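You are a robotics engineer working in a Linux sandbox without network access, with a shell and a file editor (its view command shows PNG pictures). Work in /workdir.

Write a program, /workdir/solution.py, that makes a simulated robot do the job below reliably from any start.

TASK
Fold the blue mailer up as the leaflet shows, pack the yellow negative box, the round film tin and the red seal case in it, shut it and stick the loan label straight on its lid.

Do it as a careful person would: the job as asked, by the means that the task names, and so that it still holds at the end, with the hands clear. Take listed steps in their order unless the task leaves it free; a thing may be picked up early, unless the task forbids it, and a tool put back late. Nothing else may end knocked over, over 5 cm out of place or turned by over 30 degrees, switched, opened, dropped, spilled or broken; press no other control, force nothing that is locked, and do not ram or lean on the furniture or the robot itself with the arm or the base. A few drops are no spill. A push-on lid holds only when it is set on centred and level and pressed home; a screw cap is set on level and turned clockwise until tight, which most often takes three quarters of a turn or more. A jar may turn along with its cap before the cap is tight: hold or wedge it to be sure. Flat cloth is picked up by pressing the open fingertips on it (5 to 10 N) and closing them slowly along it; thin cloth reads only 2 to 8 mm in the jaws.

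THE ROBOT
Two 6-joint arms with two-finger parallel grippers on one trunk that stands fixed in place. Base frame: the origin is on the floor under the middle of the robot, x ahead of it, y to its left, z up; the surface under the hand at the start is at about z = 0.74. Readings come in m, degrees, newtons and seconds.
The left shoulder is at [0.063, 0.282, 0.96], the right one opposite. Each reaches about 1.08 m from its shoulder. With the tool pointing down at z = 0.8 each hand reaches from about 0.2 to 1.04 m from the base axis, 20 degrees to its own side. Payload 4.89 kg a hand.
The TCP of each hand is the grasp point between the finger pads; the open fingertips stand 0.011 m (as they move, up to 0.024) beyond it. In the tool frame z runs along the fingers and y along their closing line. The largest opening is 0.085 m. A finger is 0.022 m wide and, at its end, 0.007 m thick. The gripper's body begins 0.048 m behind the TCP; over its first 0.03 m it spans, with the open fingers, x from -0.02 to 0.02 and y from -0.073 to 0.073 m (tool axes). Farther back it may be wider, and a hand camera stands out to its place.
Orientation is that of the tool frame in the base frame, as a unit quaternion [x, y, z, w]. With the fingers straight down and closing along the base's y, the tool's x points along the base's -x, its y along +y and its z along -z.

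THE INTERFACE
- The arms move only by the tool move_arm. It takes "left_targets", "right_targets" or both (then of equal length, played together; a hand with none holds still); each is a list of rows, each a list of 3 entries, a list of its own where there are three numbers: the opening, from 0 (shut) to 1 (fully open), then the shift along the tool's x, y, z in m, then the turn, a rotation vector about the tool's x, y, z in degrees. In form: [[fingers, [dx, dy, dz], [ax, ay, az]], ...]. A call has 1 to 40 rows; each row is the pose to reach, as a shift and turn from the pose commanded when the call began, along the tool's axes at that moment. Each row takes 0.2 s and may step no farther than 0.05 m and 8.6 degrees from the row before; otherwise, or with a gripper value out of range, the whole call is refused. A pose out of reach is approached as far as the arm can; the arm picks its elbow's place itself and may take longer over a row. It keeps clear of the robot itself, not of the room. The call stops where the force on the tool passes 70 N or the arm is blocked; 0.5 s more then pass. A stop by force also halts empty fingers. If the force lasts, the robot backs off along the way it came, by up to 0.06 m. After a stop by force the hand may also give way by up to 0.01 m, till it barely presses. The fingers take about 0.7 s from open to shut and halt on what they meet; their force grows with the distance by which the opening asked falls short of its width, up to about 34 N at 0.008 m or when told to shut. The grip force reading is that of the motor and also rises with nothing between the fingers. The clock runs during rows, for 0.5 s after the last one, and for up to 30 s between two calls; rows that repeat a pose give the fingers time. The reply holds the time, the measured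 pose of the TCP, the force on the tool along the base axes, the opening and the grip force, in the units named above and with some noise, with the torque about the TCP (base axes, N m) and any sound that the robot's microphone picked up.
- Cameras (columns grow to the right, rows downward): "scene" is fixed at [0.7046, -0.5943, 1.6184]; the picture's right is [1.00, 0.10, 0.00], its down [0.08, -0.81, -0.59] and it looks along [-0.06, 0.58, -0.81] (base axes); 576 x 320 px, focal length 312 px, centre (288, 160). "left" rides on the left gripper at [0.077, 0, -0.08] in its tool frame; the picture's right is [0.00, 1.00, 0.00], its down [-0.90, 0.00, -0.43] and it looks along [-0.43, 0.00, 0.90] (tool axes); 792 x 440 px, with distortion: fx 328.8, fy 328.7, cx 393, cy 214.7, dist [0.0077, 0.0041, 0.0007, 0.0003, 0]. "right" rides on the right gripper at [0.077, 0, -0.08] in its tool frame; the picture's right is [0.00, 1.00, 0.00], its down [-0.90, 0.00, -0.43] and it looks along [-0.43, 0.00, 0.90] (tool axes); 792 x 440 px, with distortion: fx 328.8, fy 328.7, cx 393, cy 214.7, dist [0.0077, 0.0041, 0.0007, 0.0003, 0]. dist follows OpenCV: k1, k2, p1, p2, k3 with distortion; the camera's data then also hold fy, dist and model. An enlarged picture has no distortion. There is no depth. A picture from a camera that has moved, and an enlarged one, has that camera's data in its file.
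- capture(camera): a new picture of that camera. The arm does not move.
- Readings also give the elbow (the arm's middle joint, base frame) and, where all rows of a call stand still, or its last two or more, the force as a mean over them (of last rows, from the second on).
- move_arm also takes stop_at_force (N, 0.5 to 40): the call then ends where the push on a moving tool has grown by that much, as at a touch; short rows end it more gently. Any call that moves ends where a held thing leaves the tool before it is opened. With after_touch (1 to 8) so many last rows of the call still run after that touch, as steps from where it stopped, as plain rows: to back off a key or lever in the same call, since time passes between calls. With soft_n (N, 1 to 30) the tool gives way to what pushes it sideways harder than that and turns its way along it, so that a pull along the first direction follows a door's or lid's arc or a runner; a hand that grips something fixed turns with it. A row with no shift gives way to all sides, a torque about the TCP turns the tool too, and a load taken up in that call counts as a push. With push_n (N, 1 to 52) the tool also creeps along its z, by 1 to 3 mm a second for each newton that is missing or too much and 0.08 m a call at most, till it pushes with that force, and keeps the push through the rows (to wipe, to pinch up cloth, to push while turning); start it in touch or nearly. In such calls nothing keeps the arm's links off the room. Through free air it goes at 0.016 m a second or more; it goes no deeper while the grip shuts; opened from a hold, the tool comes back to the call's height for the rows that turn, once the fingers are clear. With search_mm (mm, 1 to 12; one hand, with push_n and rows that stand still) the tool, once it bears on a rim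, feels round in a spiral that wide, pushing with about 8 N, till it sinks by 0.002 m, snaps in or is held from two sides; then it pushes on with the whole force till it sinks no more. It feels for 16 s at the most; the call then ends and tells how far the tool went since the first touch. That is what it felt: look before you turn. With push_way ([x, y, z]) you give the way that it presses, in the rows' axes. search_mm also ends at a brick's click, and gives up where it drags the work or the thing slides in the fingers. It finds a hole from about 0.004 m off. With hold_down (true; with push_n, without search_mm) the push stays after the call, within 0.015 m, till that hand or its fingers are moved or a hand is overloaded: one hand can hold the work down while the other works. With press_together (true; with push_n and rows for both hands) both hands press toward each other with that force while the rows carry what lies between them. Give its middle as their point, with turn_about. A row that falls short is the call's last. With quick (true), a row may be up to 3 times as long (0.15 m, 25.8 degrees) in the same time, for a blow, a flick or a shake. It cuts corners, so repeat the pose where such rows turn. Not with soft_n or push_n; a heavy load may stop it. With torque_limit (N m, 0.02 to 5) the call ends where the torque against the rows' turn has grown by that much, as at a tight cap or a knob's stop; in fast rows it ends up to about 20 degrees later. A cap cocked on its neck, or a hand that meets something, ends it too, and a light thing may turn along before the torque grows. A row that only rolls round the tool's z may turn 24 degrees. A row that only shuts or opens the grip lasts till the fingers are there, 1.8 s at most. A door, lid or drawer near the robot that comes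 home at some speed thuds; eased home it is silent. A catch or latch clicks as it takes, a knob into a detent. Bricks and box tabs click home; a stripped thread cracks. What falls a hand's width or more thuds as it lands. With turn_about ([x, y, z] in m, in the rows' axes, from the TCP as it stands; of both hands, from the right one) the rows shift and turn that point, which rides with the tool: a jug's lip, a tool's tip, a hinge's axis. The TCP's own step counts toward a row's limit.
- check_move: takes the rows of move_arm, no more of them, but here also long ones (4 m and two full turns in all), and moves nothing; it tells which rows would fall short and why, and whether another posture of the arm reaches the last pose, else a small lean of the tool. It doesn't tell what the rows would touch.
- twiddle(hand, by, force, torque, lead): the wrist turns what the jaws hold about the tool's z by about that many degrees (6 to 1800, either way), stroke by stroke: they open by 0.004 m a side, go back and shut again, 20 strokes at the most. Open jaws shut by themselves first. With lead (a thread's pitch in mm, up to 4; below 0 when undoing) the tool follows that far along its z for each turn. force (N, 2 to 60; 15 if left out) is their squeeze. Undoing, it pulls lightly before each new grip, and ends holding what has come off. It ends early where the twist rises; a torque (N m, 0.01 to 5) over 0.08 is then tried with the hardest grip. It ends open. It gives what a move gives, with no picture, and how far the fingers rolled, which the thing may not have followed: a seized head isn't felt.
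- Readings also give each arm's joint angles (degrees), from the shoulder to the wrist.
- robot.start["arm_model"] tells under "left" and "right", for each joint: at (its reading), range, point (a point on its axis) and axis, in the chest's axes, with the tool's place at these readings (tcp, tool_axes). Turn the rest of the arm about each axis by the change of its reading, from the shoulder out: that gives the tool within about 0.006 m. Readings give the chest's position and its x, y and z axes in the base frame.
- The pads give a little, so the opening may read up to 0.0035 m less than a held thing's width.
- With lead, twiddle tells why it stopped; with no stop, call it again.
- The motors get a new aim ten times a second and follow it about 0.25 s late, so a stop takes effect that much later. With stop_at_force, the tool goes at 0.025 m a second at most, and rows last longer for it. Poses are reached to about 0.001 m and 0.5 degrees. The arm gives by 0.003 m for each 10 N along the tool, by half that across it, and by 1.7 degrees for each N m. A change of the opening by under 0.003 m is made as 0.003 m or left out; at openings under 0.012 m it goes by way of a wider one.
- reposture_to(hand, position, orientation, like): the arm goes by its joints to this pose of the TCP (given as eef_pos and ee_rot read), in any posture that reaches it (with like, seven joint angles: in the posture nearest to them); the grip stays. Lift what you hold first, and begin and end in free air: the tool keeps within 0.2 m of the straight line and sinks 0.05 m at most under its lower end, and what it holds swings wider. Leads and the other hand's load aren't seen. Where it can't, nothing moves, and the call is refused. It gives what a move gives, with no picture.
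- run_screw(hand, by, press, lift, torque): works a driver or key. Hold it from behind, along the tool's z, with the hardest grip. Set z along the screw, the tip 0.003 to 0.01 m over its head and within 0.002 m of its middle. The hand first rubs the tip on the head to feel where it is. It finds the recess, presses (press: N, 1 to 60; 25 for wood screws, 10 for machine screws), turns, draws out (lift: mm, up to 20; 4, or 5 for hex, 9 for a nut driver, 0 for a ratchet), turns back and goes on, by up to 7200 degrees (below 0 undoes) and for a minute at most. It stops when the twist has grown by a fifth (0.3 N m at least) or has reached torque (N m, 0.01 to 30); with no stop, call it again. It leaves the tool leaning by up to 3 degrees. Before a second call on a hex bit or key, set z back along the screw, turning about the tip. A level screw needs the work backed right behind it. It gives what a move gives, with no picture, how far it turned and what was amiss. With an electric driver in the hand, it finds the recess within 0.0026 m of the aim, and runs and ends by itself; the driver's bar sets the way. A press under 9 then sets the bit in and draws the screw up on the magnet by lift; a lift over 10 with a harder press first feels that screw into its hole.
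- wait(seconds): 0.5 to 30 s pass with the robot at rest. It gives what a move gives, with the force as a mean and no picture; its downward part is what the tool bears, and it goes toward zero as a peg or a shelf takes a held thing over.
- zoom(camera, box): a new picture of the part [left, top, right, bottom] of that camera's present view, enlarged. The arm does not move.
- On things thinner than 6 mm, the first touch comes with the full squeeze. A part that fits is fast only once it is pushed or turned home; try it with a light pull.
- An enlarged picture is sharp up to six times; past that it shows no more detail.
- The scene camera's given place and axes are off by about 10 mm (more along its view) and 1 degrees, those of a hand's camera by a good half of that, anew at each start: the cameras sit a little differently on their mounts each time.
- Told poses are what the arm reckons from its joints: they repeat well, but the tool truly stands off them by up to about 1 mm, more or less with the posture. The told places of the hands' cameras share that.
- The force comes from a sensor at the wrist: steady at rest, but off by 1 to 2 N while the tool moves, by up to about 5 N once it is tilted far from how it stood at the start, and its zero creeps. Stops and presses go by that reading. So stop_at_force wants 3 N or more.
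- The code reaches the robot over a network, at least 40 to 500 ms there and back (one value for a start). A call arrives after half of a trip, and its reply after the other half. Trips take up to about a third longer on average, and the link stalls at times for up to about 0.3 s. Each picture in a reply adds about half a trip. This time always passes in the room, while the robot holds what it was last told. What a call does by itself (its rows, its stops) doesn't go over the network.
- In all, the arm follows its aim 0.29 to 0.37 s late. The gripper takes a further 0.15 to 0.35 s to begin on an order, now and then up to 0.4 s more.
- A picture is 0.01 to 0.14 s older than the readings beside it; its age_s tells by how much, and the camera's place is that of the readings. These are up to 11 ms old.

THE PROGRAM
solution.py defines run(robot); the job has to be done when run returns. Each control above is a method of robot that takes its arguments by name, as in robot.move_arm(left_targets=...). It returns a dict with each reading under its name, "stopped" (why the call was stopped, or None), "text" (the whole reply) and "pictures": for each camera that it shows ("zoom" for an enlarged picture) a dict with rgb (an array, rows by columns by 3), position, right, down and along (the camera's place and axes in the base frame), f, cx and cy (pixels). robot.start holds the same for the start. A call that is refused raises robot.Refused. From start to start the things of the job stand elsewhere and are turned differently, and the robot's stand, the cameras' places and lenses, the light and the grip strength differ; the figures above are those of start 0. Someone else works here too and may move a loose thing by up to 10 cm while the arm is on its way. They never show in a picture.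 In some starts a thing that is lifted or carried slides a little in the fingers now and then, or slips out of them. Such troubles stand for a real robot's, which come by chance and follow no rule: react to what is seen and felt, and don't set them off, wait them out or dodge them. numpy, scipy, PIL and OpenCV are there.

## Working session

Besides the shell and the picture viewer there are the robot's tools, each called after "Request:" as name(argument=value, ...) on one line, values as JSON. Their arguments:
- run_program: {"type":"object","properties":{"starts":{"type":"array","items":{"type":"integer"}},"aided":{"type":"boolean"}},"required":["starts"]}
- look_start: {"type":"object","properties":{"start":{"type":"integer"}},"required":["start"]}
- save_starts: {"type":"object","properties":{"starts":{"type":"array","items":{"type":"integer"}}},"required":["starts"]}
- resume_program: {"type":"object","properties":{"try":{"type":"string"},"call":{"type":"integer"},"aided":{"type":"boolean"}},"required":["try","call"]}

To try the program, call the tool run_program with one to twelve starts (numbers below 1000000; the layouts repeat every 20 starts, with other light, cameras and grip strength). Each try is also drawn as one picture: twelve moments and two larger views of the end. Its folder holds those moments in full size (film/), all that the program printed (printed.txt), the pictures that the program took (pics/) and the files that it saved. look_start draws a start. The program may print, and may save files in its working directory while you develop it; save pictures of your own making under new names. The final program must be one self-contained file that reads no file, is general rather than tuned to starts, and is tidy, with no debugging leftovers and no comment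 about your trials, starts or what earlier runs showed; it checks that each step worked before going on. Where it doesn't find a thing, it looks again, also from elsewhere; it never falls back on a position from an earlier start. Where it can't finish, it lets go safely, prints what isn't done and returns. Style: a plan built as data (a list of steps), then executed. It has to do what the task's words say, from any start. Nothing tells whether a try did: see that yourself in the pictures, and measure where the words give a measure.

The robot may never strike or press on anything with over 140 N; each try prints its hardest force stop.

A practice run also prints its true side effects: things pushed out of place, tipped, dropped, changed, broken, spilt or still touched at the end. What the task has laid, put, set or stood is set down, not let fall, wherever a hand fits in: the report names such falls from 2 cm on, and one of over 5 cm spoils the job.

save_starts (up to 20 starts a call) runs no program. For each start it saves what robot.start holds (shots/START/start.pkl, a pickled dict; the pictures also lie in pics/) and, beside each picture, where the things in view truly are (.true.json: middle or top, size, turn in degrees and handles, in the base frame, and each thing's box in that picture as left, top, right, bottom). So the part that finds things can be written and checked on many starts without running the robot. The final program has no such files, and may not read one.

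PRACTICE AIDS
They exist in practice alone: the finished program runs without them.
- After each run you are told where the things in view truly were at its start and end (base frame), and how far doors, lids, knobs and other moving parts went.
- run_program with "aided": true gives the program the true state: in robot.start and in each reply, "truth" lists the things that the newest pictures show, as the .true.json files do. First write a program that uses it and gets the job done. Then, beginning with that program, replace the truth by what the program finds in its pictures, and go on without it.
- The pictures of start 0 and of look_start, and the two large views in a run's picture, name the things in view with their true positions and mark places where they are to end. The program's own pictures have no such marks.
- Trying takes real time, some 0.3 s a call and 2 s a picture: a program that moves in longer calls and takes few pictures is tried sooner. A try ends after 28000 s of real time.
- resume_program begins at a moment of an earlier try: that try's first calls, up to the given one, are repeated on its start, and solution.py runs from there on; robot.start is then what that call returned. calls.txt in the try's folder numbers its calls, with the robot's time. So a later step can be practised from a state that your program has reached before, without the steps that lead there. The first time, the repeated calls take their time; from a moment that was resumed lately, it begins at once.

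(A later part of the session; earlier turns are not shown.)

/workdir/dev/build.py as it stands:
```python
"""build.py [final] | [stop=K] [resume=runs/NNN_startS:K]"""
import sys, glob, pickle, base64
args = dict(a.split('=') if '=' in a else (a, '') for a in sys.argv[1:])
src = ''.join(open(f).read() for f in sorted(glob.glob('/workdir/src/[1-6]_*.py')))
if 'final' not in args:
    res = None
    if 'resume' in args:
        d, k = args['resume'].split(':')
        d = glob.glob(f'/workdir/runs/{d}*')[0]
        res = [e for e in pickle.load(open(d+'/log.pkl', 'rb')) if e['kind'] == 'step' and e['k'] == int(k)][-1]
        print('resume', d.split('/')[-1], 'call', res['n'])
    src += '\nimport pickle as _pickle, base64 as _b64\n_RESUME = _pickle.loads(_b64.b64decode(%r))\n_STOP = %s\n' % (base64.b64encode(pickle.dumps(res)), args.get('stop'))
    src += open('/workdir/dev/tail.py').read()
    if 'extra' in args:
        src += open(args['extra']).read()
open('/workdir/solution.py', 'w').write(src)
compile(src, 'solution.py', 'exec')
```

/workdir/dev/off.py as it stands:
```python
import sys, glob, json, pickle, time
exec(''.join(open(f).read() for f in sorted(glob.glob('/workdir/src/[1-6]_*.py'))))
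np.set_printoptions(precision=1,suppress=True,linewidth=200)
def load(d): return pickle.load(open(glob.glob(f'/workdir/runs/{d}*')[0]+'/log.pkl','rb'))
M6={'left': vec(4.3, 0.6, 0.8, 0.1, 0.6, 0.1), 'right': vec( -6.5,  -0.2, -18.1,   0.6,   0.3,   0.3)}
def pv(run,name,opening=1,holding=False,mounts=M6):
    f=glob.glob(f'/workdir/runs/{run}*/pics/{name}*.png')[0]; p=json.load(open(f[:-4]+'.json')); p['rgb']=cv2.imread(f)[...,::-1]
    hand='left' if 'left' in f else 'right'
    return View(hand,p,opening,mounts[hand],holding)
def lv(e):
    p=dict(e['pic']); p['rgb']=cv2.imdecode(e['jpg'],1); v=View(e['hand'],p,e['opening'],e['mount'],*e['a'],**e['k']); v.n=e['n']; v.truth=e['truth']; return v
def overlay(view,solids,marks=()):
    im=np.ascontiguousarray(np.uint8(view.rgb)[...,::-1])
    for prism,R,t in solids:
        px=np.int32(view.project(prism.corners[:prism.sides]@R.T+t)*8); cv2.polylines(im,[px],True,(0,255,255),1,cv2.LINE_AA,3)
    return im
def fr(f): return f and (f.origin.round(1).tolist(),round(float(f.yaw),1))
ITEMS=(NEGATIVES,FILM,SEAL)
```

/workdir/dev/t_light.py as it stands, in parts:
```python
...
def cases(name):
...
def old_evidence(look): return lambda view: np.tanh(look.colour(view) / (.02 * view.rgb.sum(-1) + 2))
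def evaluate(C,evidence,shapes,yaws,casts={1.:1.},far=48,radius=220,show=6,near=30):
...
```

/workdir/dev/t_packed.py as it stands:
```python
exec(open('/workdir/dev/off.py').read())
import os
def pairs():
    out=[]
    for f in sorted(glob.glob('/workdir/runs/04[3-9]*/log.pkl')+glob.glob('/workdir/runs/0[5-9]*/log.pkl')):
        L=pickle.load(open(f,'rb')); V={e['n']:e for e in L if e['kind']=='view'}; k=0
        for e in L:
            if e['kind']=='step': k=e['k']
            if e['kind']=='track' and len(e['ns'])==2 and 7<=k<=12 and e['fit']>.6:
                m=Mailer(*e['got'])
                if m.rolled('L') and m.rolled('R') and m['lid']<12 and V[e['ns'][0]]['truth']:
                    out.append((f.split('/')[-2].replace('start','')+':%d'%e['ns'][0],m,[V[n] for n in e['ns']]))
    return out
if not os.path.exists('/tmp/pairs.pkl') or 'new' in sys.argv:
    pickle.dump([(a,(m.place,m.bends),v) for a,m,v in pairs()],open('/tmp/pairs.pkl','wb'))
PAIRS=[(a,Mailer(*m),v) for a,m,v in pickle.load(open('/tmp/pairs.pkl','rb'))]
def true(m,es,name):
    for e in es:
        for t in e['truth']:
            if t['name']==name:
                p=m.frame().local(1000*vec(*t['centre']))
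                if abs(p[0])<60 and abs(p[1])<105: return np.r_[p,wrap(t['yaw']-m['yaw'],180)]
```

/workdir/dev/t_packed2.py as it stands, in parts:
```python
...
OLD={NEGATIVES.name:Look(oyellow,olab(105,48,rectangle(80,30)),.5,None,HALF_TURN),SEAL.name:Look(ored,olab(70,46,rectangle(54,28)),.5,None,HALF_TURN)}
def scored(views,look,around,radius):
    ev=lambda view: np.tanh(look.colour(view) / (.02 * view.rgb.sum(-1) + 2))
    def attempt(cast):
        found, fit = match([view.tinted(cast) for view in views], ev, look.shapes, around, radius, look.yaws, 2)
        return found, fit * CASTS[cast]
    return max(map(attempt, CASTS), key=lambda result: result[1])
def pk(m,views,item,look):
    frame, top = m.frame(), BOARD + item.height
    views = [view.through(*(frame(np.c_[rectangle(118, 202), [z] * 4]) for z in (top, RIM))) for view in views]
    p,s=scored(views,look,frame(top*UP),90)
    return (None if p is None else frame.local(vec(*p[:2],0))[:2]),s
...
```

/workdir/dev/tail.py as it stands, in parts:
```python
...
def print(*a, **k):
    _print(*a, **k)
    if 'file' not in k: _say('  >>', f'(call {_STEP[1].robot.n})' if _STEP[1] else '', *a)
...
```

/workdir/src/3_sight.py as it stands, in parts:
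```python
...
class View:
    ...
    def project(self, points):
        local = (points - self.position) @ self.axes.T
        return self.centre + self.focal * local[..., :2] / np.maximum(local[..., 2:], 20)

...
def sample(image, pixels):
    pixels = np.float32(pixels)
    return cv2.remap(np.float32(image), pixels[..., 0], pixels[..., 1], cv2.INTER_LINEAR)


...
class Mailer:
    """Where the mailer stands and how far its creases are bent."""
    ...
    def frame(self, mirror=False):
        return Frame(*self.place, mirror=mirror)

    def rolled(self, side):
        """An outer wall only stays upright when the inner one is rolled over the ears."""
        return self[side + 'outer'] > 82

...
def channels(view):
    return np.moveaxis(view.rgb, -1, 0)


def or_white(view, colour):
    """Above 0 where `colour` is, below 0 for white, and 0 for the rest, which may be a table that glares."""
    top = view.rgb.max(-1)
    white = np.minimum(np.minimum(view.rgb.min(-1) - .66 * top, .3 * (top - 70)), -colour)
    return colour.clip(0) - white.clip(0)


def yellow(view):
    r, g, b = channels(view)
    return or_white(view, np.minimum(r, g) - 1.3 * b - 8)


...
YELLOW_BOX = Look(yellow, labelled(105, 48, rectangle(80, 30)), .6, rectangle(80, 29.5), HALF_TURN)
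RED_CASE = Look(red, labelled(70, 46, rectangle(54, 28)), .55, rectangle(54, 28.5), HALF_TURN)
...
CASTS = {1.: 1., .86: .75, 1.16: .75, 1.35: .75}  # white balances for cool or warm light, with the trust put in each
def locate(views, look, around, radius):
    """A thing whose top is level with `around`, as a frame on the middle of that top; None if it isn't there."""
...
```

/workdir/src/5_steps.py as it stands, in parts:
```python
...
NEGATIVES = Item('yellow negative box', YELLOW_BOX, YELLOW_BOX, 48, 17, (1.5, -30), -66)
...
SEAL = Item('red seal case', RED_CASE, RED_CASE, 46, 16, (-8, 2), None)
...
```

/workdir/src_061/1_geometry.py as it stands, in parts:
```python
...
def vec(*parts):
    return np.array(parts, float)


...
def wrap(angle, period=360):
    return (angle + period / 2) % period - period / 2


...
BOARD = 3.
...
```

```bash
cd /workdir; ls runs/*/log.pkl | awk -F/ '{print substr($2,1,3)}' | sort | uniq -c; python3 - <<'EOF'
exec(open('/workdir/dev/t_packed.py').read())
print([p[0] for p in PAIRS])
import collections
for f in sorted(glob.glob('/workdir/runs/05[0-9]*/log.pkl'))[::8]:
    L=pickle.load(open(f,'rb')); V=[e for e in L if e['kind']=='view']
    print(f,len(V),sum(bool(e['truth']) for e in V))
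EOF
sed -n 1,80p dev/tail.py; cat runs/061_start91130/printed.txt | tail -40
```

```text
      1 042
      1 043
      1 044
      1 045
      3 048
      2 049
      2 051
      2 052
      2 053
      1 055
      1 056
      4 057
      8 058
     12 059
['048_100:253', '048_100:275', '048_100:304', '048_100:333', '049_208:259', '049_208:279', '049_208:299', '049_208:319', '049_208:339', '055_332:206', '055_332:227', '055_332:235', '055_332:256', '055_332:266', '055_332:274', '055_332:295', '056_330:280', '056_330:295', '056_330:310', '056_330:325', '056_330:340', '056_330:355']
/workdir/runs/051_start303/log.pkl 31 31
/workdir/runs/057_start346/log.pkl 81 0
/workdir/runs/058_start347/log.pkl 81 0
/workdir/runs/059_start4054/log.pkl 81 0


# ===================================================================================================== dev harness
import pickle as _pickle, time as _time, traceback as _tb, base64 as _b64, copy as _copy
_LOG, _TXT = [], open('log.txt', 'w')
def _say(*a):
    print(*a, file=_TXT, flush=True)
def _short(n):
    n = n.replace('blue mailer ', '').replace('right ', 'R').replace('left ', 'L').replace('wall top', 'top').replace(' wall', '').replace('lid wing', 'wing').replace('tuck ', '')
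    return n
def _true(truth):
    T = {t['name']: t for t in truth or []}
    out = {_short(n): t['now'] for n, t in T.items() if 'now' in t and n.startswith('blue mailer')}
    if 'blue mailer' in T:
        m = T['blue mailer']; out.update(x=m['centre'][0]*1000, y=m['centre'][1]*1000, yaw=wrap(m['yaw']+90))
    return out
class _Proxy:
    def __init__(s, robot, n0):
        s._r, s.start, s.Refused, s.n, s.clock, s.truth, s.fmax = robot, robot.start, robot.Refused, n0, 0, [], 0
    def __getattr__(s, name):
        def call(**k):
            s.n += 1
            r = getattr(s._r, name)(**k)
            s.clock = r.get('clock', s.clock)
            if name == 'capture':
                s.truth = r.get('truth')
                s.pic = r['pictures'][k['camera']]
            return r
        return call
def _state(job):
    return dict(mounts=job.mounts, mailer=job.mailer and (job.mailer.place, job.mailer.bends), depth=job.depth, finished=set(job.finished),
                aim={h: tuple(p) for h, p in job.rig.aim.items()},
                frames={k: (*v.origin[:2], v.yaw, v.origin[2]) for k, v in vars(job).items() if isinstance(v, Frame)},
                extra={k: v for k, v in vars(job).items() if isinstance(v, (dict, float, int, np.ndarray)) and k != 'mounts'})
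_view, _look, _play, _carry, _track = Job.view, Job.look, Rig.play, carry_out, track
def _view2(job, hand, *a, **k):
    v = _view(job, hand, *a, **k); R = job.robot
    v.n, v.truth = R.n, R.truth
    _LOG.append(dict(kind='view', n=R.n, hand=hand, opening=job.rig.width(hand)/FULL_OPENING, mount=job.mounts[hand], a=a, k=k, truth=R.truth,
                     pic={q: w for q, w in R.pic.items() if q != 'rgb'}, jpg=cv2.imencode('.png', np.uint8(R.pic['rgb']))[1], state=_copy.deepcopy(_state(job))))
    return v
def track(views, before, expected, *a, **k):
    t = _time.process_time()
    m, fit = _track(views, before, expected, *a, **k)
    T = {}
    for v in views: T.update(_true(v.truth))
    _LOG.append(dict(kind='track', ns=[v.n for v in views], before=(before.place, before.bends), expected=expected, true=T, got=(m.place, m.bends), fit=fit))
    keys = [*Mailer.PLACE, *m.showing()[1:]]
    _say(f'  track {[v.n for v in views]} fit {fit:.2f} {_time.process_time()-t:.1f}s', ' '.join(
        f'{q}={m[q]:.0f}' + (f'({T[q]:.0f}!)' if q in T and abs(T[q]-m[q]) > (2 if q in Mailer.PLACE else 4) else '')
        for q in keys if q in Mailer.PLACE or abs(m[q]-before[q]) > 3 or abs(T.get(q, m[q])-m[q]) > 4))
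    return m, fit
def _play2(rig, paths, *a, **k):
    n0, start = rig.robot.n, dict(rig.aim)
    why = _play(rig, paths, *a, **k)
    f = {h: np.round(rig.reply[h+'_wrist_force']).astype(int).tolist() for h in paths}
    _LOG.append(dict(kind='play', n=(n0+1, rig.robot.n), paths={h: [tuple(p) for p in (v if isinstance(v, list) else [v])] for h, v in paths.items()},
                     start={h: tuple(p) for h, p in start.items()}, a=a, k=k, why=why, text=rig.reply['text'],
                     measured={h: tuple(rig.measured(h)) for h in HANDS}, step=_STEP[0], mailer=_STEP[1].mailer and (_STEP[1].mailer.place, _STEP[1].mailer.bends)))
    if _STEP[0] is not None and _STEP[0] >= _TRACE and rig.robot._r.start.get('truth') and min(rig.aim[h].p[2] for h in paths) < TABLE+190:
        r = rig.robot.capture(camera='scene'); _LOG[-1]['truth'] = r.get('truth')
    heard = [l for l in rig.reply['text'].splitlines() if 'heard' in l]
    if (why and 'as much as was asked' not in why) or heard or max(np.linalg.norm(v) for v in f.values()) > 33:
        _say(f'    call {rig.robot.n}', why or '', heard, f, [round(rig.width(h), 1) for h in paths])
    return why
_STEP = [None, None]
_TRACE = 17
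def carry_out(job, step, later):
    k = len(PLAN)-len(later)-1
    _STEP[:] = k, job
    _LOG.append(dict(kind='step', k=k, n=job.robot.n, state=_copy.deepcopy(_state(job))))
    _say(f'[{k}] call {job.robot.n} t={job.robot.clock:.0f} {step.name}')
    if _STOP is not None and k >= _STOP:
        raise KeyboardInterrupt
    return _carry(job, step, later)
_print = print
def print(*a, **k):
    _print(*a, **k)
    if 'file' not in k: _say('  >>', f'(call {_STEP[1].robot.n})' if _STEP[1] else '', *a)
Job.view, Rig.play = _view2, _play2
Hitch in "roll the right wall in": the edge has slipped off the finger
Hitch in "pack the yellow negative box": a thing is not to be found
Hitch in "pack the yellow negative box": the yellow negative box is out of sight
Hitch in "pack the yellow negative box": the yellow negative box is out of sight
Hitch in "pack the yellow negative box": the yellow negative box is out of sight
Hitch in "pack the yellow negative box": a thing is not to be found
Not done: pack the yellow negative box; slide the yellow negative box to its end; pack the round film tin; slide the round film tin to its end; pack the red seal case; fold the right wing in; fold the left wing in; fold the flap in; shut the lid; lay the label on the lid; press the label on
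```

```bash
cd /workdir; cat > dev/t_packed3.py <<'EOF'
import sys
WHICH=sys.argv[1]; sys.argv=sys.argv[:1]; __name__='x'
exec(open('/workdir/dev/t_packed2.py').read())
item={'y':NEGATIVES,'r':SEAL}[WHICH]
rows=[];tags=[]
for f in sorted(glob.glob('/workdir/runs/0*/log.pkl')):
    L=pickle.load(open(f,'rb')); V={e['n']:e for e in L if e['kind']=='view'}; k=0
    for e in L:
        if e['kind']=='step': k=e['k']
        if e['kind']=='track' and e['fit']>.6 and len(e['ns'])==2 and (k in (7,8,9,12) if WHICH=='y' else k in (9,11,12)):
            m=Mailer(*e['got'])
            if not (m.rolled('L') and m.rolled('R')): continue
            views=[lv(V[i]) for i in e['ns']]
            (p,s),(q,t)=(pk(m,views,item,look) for look in (OLD[item.name],item.look))
            rows.append((k,s,t,np.linalg.norm(p-q) if p is not None and q is not None else -1)); tags.append(f.split('/')[-2]+':%d'%e['ns'][0])
rows=np.array(rows); P=rows[:,1]>=.5
pc=lambda a: np.percentile(a,[0,2,10,50,90,100]).round(2).tolist()
print(WHICH,'present',P.sum(),'old',pc(rows[P,1]),'new',pc(rows[P,2]),'shift',pc(rows[P,3]))
print(WHICH,'absent',(~P).sum(),'old',pc(rows[~P,1]),'new',pc(rows[~P,2]))
print([(tags[k],rows[k].round(2).tolist()) for k in np.flatnonzero(P)[np.argsort(rows[P,2])[:8]]])
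print([(tags[k],rows[k].round(2).tolist()) for k in np.flatnonzero(~P)[np.argsort(-rows[~P,2])[:4]]])
EOF
(OMP_NUM_THREADS=1 python3 dev/t_packed3.py y > /tmp/y.txt 2>&1 & OMP_NUM_THREADS=1 python3 dev/t_packed3.py r > /tmp/r.txt 2>&1; wait); cat /tmp/y.txt /tmp/r.txt
```

```text
Traceback (most recent call last):
  File "/workdir/dev/t_packed3.py", line 7, in <module>
    L=pickle.load(open(f,'rb')); V={e['n']:e for e in L if e['kind']=='view'}; k=0
                                                           ~^^^^^^^^
KeyError: 'kind'
Traceback (most recent call last):
  File "/workdir/dev/t_packed3.py", line 7, in <module>
    L=pickle.load(open(f,'rb')); V={e['n']:e for e in L if e['kind']=='view'}; k=0
                                                           ~^^^^^^^^
KeyError: 'kind'
```

```bash
cd /workdir; sed -i "s#glob.glob('/workdir/runs/0\*/log.pkl')#glob.glob('/workdir/runs/04[3-9]*/log.pkl')+glob.glob('/workdir/runs/05*/log.pkl')#" dev/t_packed3.py
(OMP_NUM_THREADS=1 python3 dev/t_packed3.py y > /tmp/y.txt 2>&1 & OMP_NUM_THREADS=1 python3 dev/t_packed3.py r > /tmp/r.txt 2>&1; wait); cat /tmp/y.txt /tmp/r.txt
```

```text
y present 79 old [0.75, 0.76, 0.78, 0.8, 0.83, 0.85] new [0.6, 0.64, 0.72, 0.81, 0.83, 0.85] shift [0.0, 0.0, 0.0, 0.0, 0.0, 2.83]
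y absent 41 old [0.32, 0.33, 0.34, 0.35, 0.35, 0.35] new [0.0, 0.0, 0.0, 0.0, 0.0, 0.04]
[('057_start349:274', [12.0, 0.85, 0.6, 0.0]), ('057_start349:224', [9.0, 0.82, 0.6, 0.0]), ('058_start348:243', [9.0, 0.79, 0.66, 0.0]), ('058_start348:293', [12.0, 0.8, 0.69, 0.0]), ('059_start900005:245', [9.0, 0.8, 0.7, 0.0]), ('059_start7421:280', [12.0, 0.81, 0.71, 0.0]), ('059_start123412:302', [12.0, 0.82, 0.72, 0.0]), ('059_start900005:307', [12.0, 0.8, 0.72, 0.0])]
[('059_start88111:210', [7.0, 0.33, 0.04, 143.22]), ('058_start345:222', [8.0, 0.34, 0.02, 123.69]), ('056_start330:355', [8.0, 0.35, 0.0, 174.64]), ('049_start208:279', [8.0, 0.34, 0.0, 76.16])]
r present 25 old [0.7, 0.7, 0.7, 0.73, 0.75, 0.76] new [0.7, 0.72, 0.74, 0.79, 0.81, 0.83] shift [0.0, 0.0, 0.0, 0.0, 1.2, 2.0]
r absent 54 old [0.31, 0.31, 0.33, 0.33, 0.34, 0.34] new [0.18, 0.2, 0.28, 0.34, 0.36, 0.37]
[('057_start349:274', [12.0, 0.72, 0.7, 0.0]), ('059_start7421:280', [12.0, 0.73, 0.73, 0.0]), ('059_start900005:307', [12.0, 0.7, 0.73, 0.0]), ('058_start348:293', [12.0, 0.7, 0.74, 0.0]), ('057_start353:330', [12.0, 0.72, 0.75, 0.0]), ('059_start123412:302', [12.0, 0.74, 0.77, 0.0]), ('059_start15002:289', [12.0, 0.71, 0.77, 0.0]), ('059_start271838:296', [12.0, 0.71, 0.77, 0.0])]
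[('055_start332:235', [9.0, 0.34, 0.37, 153.88]), ('057_start350:253', [11.0, 0.33, 0.37, 160.01]), ('055_start332:274', [11.0, 0.33, 0.36, 159.4]), ('057_start350:224', [9.0, 0.33, 0.36, 158.62])]
```

```bash
cd /workdir; cat > /tmp/b.py <<'EOF'
import sys
sys.argv=sys.argv[:1]; __name__='x'
exec(open('/workdir/dev/t_packed2.py').read())
ims=[]
for run,n in (('057_start349',274),('057_start349',224),('058_start348',243),('059_start900005',245)):
    L=load(run); V={e['n']:e for e in L if e['kind']=='view'}
    e=[e for e in L if e['kind']=='track' and e['ns'][0]==n][0]; m=Mailer(*e['got']); views=[lv(V[i]) for i in e['ns']]
    p,s=pk(m,views,NEGATIVES,YELLOW_BOX)
    row=[]
    for v in views:
        x,y=np.meshgrid(np.linspace(-80,80,240),np.linspace(60,-60,180))
        px=v.project(m.frame()(np.dstack([x+p[0],y+p[1],0*x+BOARD+17])))
        im=np.uint8(sample(v.rgb,px)); ev=sample(np.tanh(yellow(v)/(.02*v.rgb.sum(-1)+2)),px)
        print(run,n,im[80:100,100:140].reshape(-1,3).mean(0),im[58:62,100:140].reshape(-1,3).mean(0))
        row+=[im[...,::-1],np.uint8(127+127*ev)[...,None].repeat(3,2)]
    ims.append(np.hstack(row))
cv2.imwrite('/tmp/b.png',np.vstack(ims))
EOF
python3 /tmp/b.py
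```

```text
057_start349 274 [68.7 71.4 78.4] [91.5 75.7 11.3]
057_start349 274 [59.9 60.9 66.7] [88.9 70.9  5.9]
057_start349 224 [72.9 75.5 83. ] [94.8 79.4 24.4]
057_start349 224 [57.  58.1 64.3] [88.8 72.2 13.3]
058_start348 243 [84.  86.9 85.8] [109.   90.8   9.4]
058_start348 243 [77.6 79.  77.2] [109.4  90.3  10.7]
059_start900005 245 [87.2 85.2 81.1] [108.7  87.4  15.5]
059_start900005 245 [102.9 103.8 100.2] [128.9 104.9   9.2]
```

View /tmp/b.png

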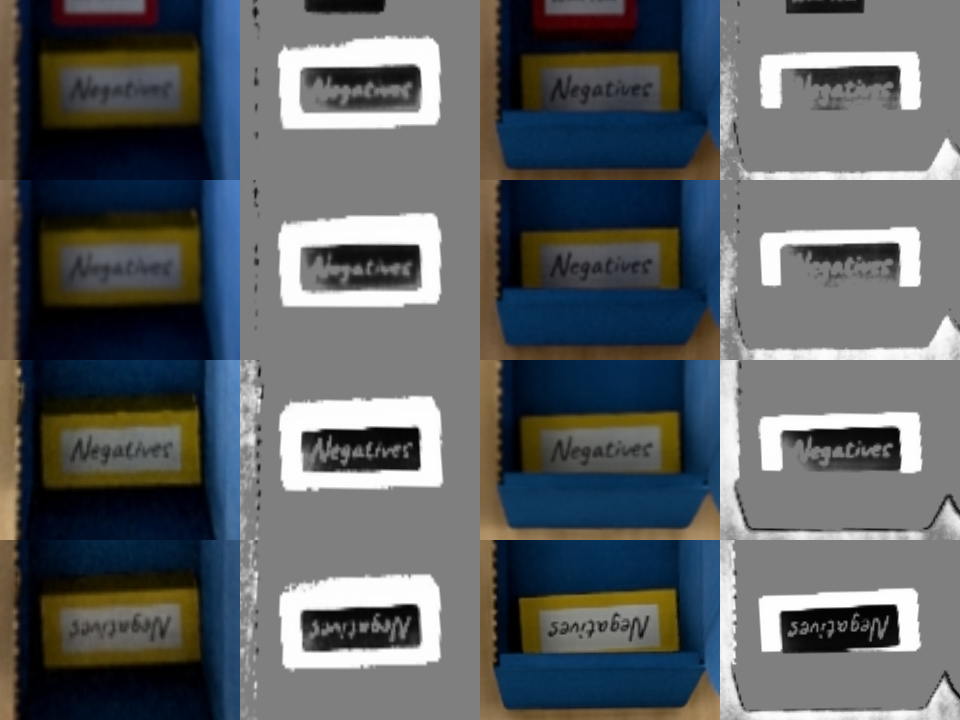

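```bash
cd /workdir; sed -i 's/\.3 \* (top - 70)), -colour)/.3 * (top - 30)), -colour)/' src/3_sight.py; grep -n "top - 30" src/3_sight.py
cat > /tmp/a2.py <<'EOF'
exec(open('/workdir/dev/t_light.py').read())
cv2.setNumThreads(1)
name,look,far={'y':('yellow negative box',YELLOW_BOX,52),'r':('red seal case',RED_CASE,48)}[sys.argv[1]]
C=list(cases(name))
T,F=evaluate(C,old_evidence(look),look.shapes,range(-90,90,6),CASTS,far=far,radius=200,show=8)
print('  falsest',[(C[k][0],round(float(T[k]),2),round(float(F[k]),2)) for k in np.argsort(-F)[:8]])
EOF
(OMP_NUM_THREADS=1 python3 /tmp/a2.py y > /tmp/y.txt 2>&1 & OMP_NUM_THREADS=1 python3 /tmp/a2.py r > /tmp/r.txt 2>&1; wait); cat /tmp/y.txt /tmp/r.txt
(OMP_NUM_THREADS=1 python3 dev/t_packed3.py y > /tmp/y.txt 2>&1 & OMP_NUM_THREADS=1 python3 dev/t_packed3.py r > /tmp/r.txt 2>&1; wait); cut -c1-260 /tmp/y.txt /tmp/r.txt
```

```text
300:    white = np.minimum(np.minimum(view.rgb.min(-1) - .66 * top, .3 * (top - 30)), -colour)
  true min/p2/p10/med [0.26, 0.77, 0.81, 0.87]  false med/p90/p98/max [0.41, 0.5, 0.58, 0.68] beaten 1 of 175
  worst [('91130:270', 0.26, 0.51), ('1070l', 0.57, 0.41), ('1099l', 0.76, 0.51), ('1150l', 0.77, 0.49), ('311l', 0.77, 0.68), ('1066l', 0.78, 0.44), ('1031l', 0.78, 0.48), ('7l', 0.78, 0.39)]
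  falsest [('311l', 0.77, 0.68), ('319l', 0.84, 0.64), ('11l', 0.88, 0.63), ('1171l', 0.84, 0.6), ('808091l', 0.83, 0.55), ('309l', 0.87, 0.55), ('1085l', 0.82, 0.55), ('1165l', 0.85, 0.54)]
  true min/p2/p10/med [0.7, 0.7, 0.74, 0.81]  false med/p90/p98/max [0.38, 0.41, 0.44, 0.48] beaten 0 of 145
  worst [('1080l', 0.7, 0.36), ('1044l', 0.7, 0.37), ('1072l', 0.7, 0.38), ('1099l', 0.7, 0.34), ('1066l', 0.71, 0.37), ('311l', 0.71, 0.37), ('1005l', 0.72, 0.41), ('1031l', 0.72, 0.37)]
  falsest [('1010l', 0.86, 0.48), ('313l', 0.75, 0.46), ('1l', 0.75, 0.45), ('1097l', 0.78, 0.44), ('91130:286', 0.77, 0.44), ('1038l', 0.83, 0.43), ('1120l', 0.82, 0.43), ('1020l', 0.82, 0.43)]
y present 79 old [0.75, 0.76, 0.78, 0.8, 0.83, 0.85] new [0.79, 0.79, 0.8, 0.83, 0.86, 0.87] shift [0.0, 0.0, 0.0, 0.0, 0.0, 2.83]
y absent 41 old [0.32, 0.33, 0.34, 0.35, 0.35, 0.35] new [0.0, 0.0, 0.0, 0.0, 0.0, 0.04]
[('059_start123412:302', [12.0, 0.82, 0.79, 0.0]), ('059_start271838:296', [12.0, 0.79, 0.79, 0.0]), ('059_start271838:246', [9.0, 0.77, 0.79, 0.0]), ('059_start900005:245', [9.0, 0.8, 0.79, 0.0]), ('059_start123412:232', [8.0, 0.8, 0.79, 0.0]), ('059_start123
[('059_start88111:210', [7.0, 0.33, 0.04, 143.22]), ('058_start345:222', [8.0, 0.34, 0.02, 126.78]), ('049_start208:259', [7.0, 0.34, 0.0, 27.78]), ('059_start7421:201', [7.0, 0.34, 0.0, 42.05])]
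r present 25 old [0.7, 0.7, 0.7, 0.73, 0.75, 0.76] new [0.76, 0.77, 0.78, 0.8, 0.82, 0.84] shift [0.0, 0.0, 0.0, 0.0, 1.2, 2.0]
r absent 54 old [0.31, 0.31, 0.33, 0.33, 0.34, 0.34] new [0.34, 0.35, 0.36, 0.37, 0.38, 0.39]
[('057_start353:330', [12.0, 0.72, 0.76, 0.0]), ('059_start15002:289', [12.0, 0.71, 0.78, 0.0]), ('059_start900005:307', [12.0, 0.7, 0.78, 0.0]), ('057_start350:274', [12.0, 0.7, 0.78, 2.0]), ('059_start7421:280', [12.0, 0.73, 0.78, 0.0]), ('059_start123412:30
[('058_start345:280', [11.0, 0.33, 0.39, 152.64]), ('055_start332:235', [9.0, 0.34, 0.38, 153.88]), ('058_start348:243', [9.0, 0.34, 0.38, 153.06]), ('057_start350:253', [11.0, 0.33, 0.38, 160.01])]
```

```bash
cd /workdir; cat > /tmp/c.py <<'EOF'
exec(open('/workdir/dev/t_light.py').read())
C=[c for c in cases('yellow negative box') if c[0] in ('91130:270','91130:262','91130:286','1070l','1099l','311l','319l','11l','1171l','1150l')]
rows=[]
for tag,v,top,t in C:
    x,y=np.meshgrid(np.linspace(-200,200,260),np.linspace(200,-200,260)); px=v.project(top+np.dstack([x,y,0*x]))
    im=np.uint8(sample(v.rgb,px))[...,::-1].copy(); cv2.putText(im,tag,(2,14),0,.5,(255,0,255),1)
    ev=sample(np.tanh(yellow(v)/(.02*v.rgb.sum(-1)+2))*v.clear,px)
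    rows.append(np.vstack([im,np.uint8(127+127*ev)[...,None].repeat(3,2)]))
cv2.imwrite('/tmp/c.png',np.vstack([np.hstack(rows[:5]),np.hstack(rows[5:10])]))
EOF
python3 /tmp/c.py
```

```text
(no output)
```

View /tmp/c.png

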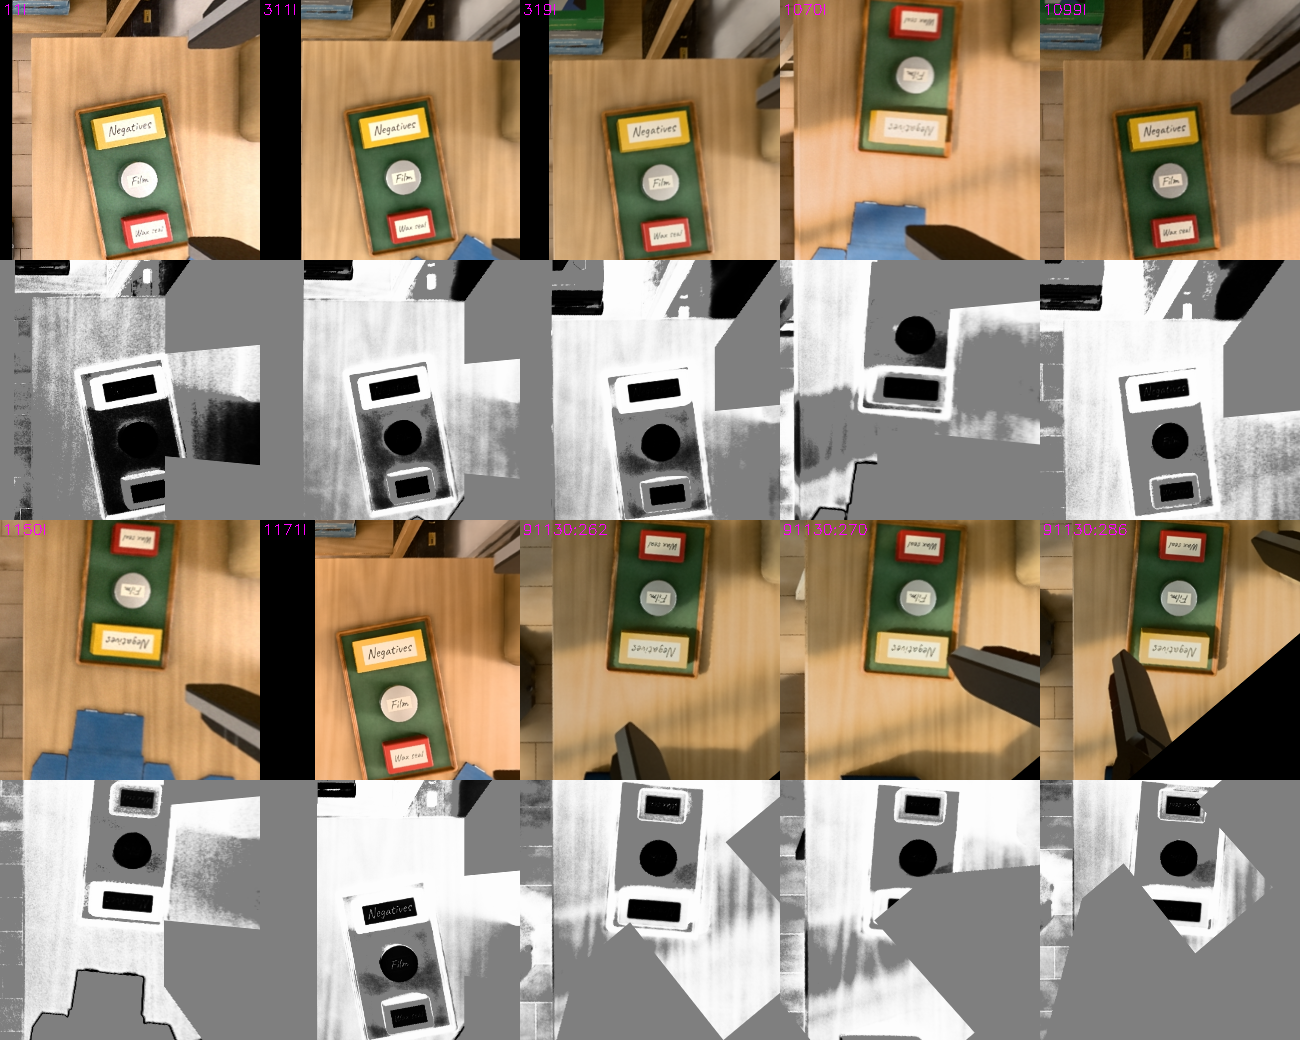

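```bash
cd /workdir; cat > /tmp/a3.py <<'EOF'
exec(open('/workdir/dev/t_light.py').read())
cv2.setNumThreads(1)
K=float(sys.argv[1])
def yl(view):
    r, g, b = channels(view)
    return or_white(view, np.minimum(r, g) - K * b - 8)
look=YELLOW_BOX._replace(colour=yl)
C=list(cases('yellow negative box')); print(K)
T,F=evaluate(C,old_evidence(look),look.shapes,range(-90,90,6),CASTS,far=52,radius=200,show=8)
print('  falsest',[(C[k][0],round(float(T[k]),2),round(float(F[k]),2)) for k in np.argsort(-F)[:8]])
EOF
(OMP_NUM_THREADS=1 python3 /tmp/a3.py 1.2 > /tmp/y.txt 2>&1 & OMP_NUM_THREADS=1 python3 /tmp/a3.py 1.25 > /tmp/r.txt 2>&1; wait); cat /tmp/y.txt /tmp/r.txt
```

```text
1.2
  true min/p2/p10/med [0.29, 0.68, 0.72, 0.82]  false med/p90/p98/max [0.42, 0.52, 0.61, 0.69] beaten 1 of 175
  worst [('91130:270', 0.29, 0.49), ('1150l', 0.65, 0.46), ('1040l', 0.65, 0.52), ('1144l', 0.68, 0.4), ('1179l', 0.68, 0.53), ('1099l', 0.69, 0.52), ('7l', 0.69, 0.4), ('300l', 0.7, 0.42)]
  falsest [('311l', 0.7, 0.69), ('11l', 0.84, 0.68), ('319l', 0.76, 0.66), ('1171l', 0.73, 0.62), ('309l', 0.82, 0.59), ('808091l', 0.72, 0.56), ('1085l', 0.72, 0.56), ('1145l', 0.84, 0.56)]
1.25
  true min/p2/p10/med [0.27, 0.74, 0.78, 0.85]  false med/p90/p98/max [0.42, 0.51, 0.59, 0.69] beaten 1 of 175
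  worst [('91130:270', 0.27, 0.51), ('1070l', 0.68, 0.41), ('1150l', 0.73, 0.5), ('1040l', 0.74, 0.52), ('1099l', 0.75, 0.52), ('1179l', 0.75, 0.53), ('311l', 0.75, 0.69), ('7l', 0.75, 0.4)]
  falsest [('311l', 0.75, 0.69), ('11l', 0.86, 0.66), ('319l', 0.81, 0.65), ('1171l', 0.82, 0.61), ('309l', 0.85, 0.57), ('808091l', 0.8, 0.56), ('1085l', 0.8, 0.55), ('1165l', 0.83, 0.55)]
```

```bash
cd /workdir; sed -i 's/np.minimum(r, g) - 1.3 \* b - 8/np.minimum(r, g) - 1.25 * b - 8/' src/3_sight.py; cat > dev/t_pickviews.py <<'EOF'
import sys
WHICH=sys.argv[1]; sys.argv=sys.argv[:1]; __name__='x'
exec(open('/workdir/dev/t_packed2.py').read())
item={'y':NEGATIVES,'r':SEAL}[WHICH]; K={'y':8,'r':12}[WHICH]
rows=[];tags=[]
for f in sorted(glob.glob('/workdir/runs/04[3-9]*/log.pkl')+glob.glob('/workdir/runs/05*/log.pkl')):
    L=pickle.load(open(f,'rb')); k=0; seen=[]
    for e in L:
        if e['kind']=='step': k=e['k']
        if e['kind']=='view' and k==K and e['hand']=='left':
            seen.append(e)
            if e['k'].get('holding') and 'thing' in e['state']['frames']:
                x,y,yaw,z=e['state']['frames']['thing']
                for kind,(ev,rad) in enumerate(((e,130),(seen[-2],60),(seen[-3],260)) if len(seen)>2 else ()):
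                    around=vec(x,y,z) if kind<2 else vec(*e['state']['frames']['tray'][:2],z)
                    (p,s),(q,t)=(scored([lv(ev)],look,around,rad) for look in (OLD[item.name],item.look))
                    rows.append((kind,s,t,np.linalg.norm((p-q)[:2]),abs(wrap(p[2]-q[2],180)))); tags.append(f.split('/')[-2]+':%d'%ev['n'])
rows=np.array(rows)
pc=lambda a: np.percentile(a,[0,10,50,90,100]).round(2).tolist()
for kind in range(3):
    P=rows[:,0]==kind
    print(WHICH,kind,P.sum(),'old',pc(rows[P,1]),'new',pc(rows[P,2]),'shift',pc(rows[P,3]),'turn',rows[P,4].max())
print([(tags[k],rows[k].round(2).tolist()) for k in np.argsort(rows[:,2])[:5]])
EOF
(OMP_NUM_THREADS=1 python3 dev/t_pickviews.py y > /tmp/y.txt 2>&1 & OMP_NUM_THREADS=1 python3 dev/t_pickviews.py r > /tmp/r.txt 2>&1; wait); cat /tmp/y.txt /tmp/r.txt
```

```text
y 0 30 old [0.6, 0.6, 0.78, 0.82, 0.84] new [0.69, 0.7, 0.85, 0.89, 0.91] shift [0.0, 0.0, 0.0, 2.08, 2.83] turn 0.0
y 1 30 old [0.7, 0.74, 0.82, 0.87, 0.9] new [0.71, 0.72, 0.84, 0.87, 0.9] shift [0.0, 0.0, 0.0, 2.0, 2.0] turn 5.0
y 2 30 old [0.65, 0.74, 0.78, 0.82, 0.84] new [0.71, 0.76, 0.82, 0.85, 0.89] shift [0.0, 0.0, 0.0, 2.0, 2.0] turn 0.0
[('056_start330:302', [0.0, 0.6, 0.69, 2.83, 0.0]), ('056_start330:347', [0.0, 0.6, 0.69, 2.83, 0.0]), ('056_start330:317', [0.0, 0.6, 0.7, 0.0, 0.0]), ('056_start330:332', [0.0, 0.6, 0.7, 2.83, 0.0]), ('056_start330:315', [1.0, 0.73, 0.71, 0.0, 0.0])]
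r 0 29 old [0.68, 0.69, 0.72, 0.75, 0.77] new [0.73, 0.74, 0.76, 0.81, 0.84] shift [0.0, 0.0, 2.0, 2.0, 2.83] turn 10.0
r 1 29 old [0.75, 0.76, 0.82, 0.85, 0.89] new [0.73, 0.76, 0.79, 0.83, 0.87] shift [0.0, 0.0, 0.0, 0.0, 0.0] turn 5.0
r 2 29 old [0.78, 0.8, 0.82, 0.86, 0.87] new [0.73, 0.78, 0.8, 0.84, 0.86] shift [0.0, 0.0, 0.0, 0.0, 2.0] turn 0.0
[('059_start123412:288', [0.0, 0.69, 0.73, 0.0, 0.0]), ('059_start15002:275', [0.0, 0.68, 0.73, 2.0, 5.0]), ('059_start123412:284', [2.0, 0.83, 0.73, 0.0, 0.0]), ('059_start123412:286', [1.0, 0.79, 0.73, 0.0, 5.0]), ('059_start4054:264', [0.0, 0.69, 0.73, 2.0, 5.0])]
```

```bash
cd /workdir; cat > /tmp/d.py <<'EOF'
import sys
WHICH=sys.argv[1]; sys.argv=sys.argv[:1]; __name__='x'
exec(open('/workdir/dev/t_packed2.py').read())
item={'y':NEGATIVES,'r':SEAL}[WHICH]; K={'y':8,'r':12}[WHICH]
out=[]
for f in sorted(glob.glob('/workdir/runs/04[3-9]*/log.pkl')+glob.glob('/workdir/runs/05*/log.pkl')):
    L=pickle.load(open(f,'rb')); k=0; seen=[]
    for e in L:
        if e['kind']=='step': k=e['k']
        if e['kind']=='view' and k==K and e['hand']=='left':
            seen.append(e)
            if e['k'].get('holding') and 'thing' in e['state']['frames']:
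                x,y,yaw,z=e['state']['frames']['thing']
                for ev,rad in ((e,130),(seen[-2],60)):
                    a,b=(locate([lv(ev)],look,vec(x,y,z),rad) for look in (OLD[item.name]._replace(bright_part=item.look.bright_part),item.look))
                    out.append((np.linalg.norm(a.origin-b.origin),abs(wrap(a.yaw-b.yaw,180))))
print(WHICH,len(out),np.max(out,0).round(2).tolist())
EOF
(OMP_NUM_THREADS=1 python3 /tmp/d.py y > /tmp/y.txt 2>&1 & OMP_NUM_THREADS=1 python3 /tmp/d.py r > /tmp/r.txt 2>&1; wait); cat /tmp/y.txt /tmp/r.txt; python3 dev/build.py
```

```text
y 60 [0.09, 0.02]
r 58 [0.21, 1.55]
```

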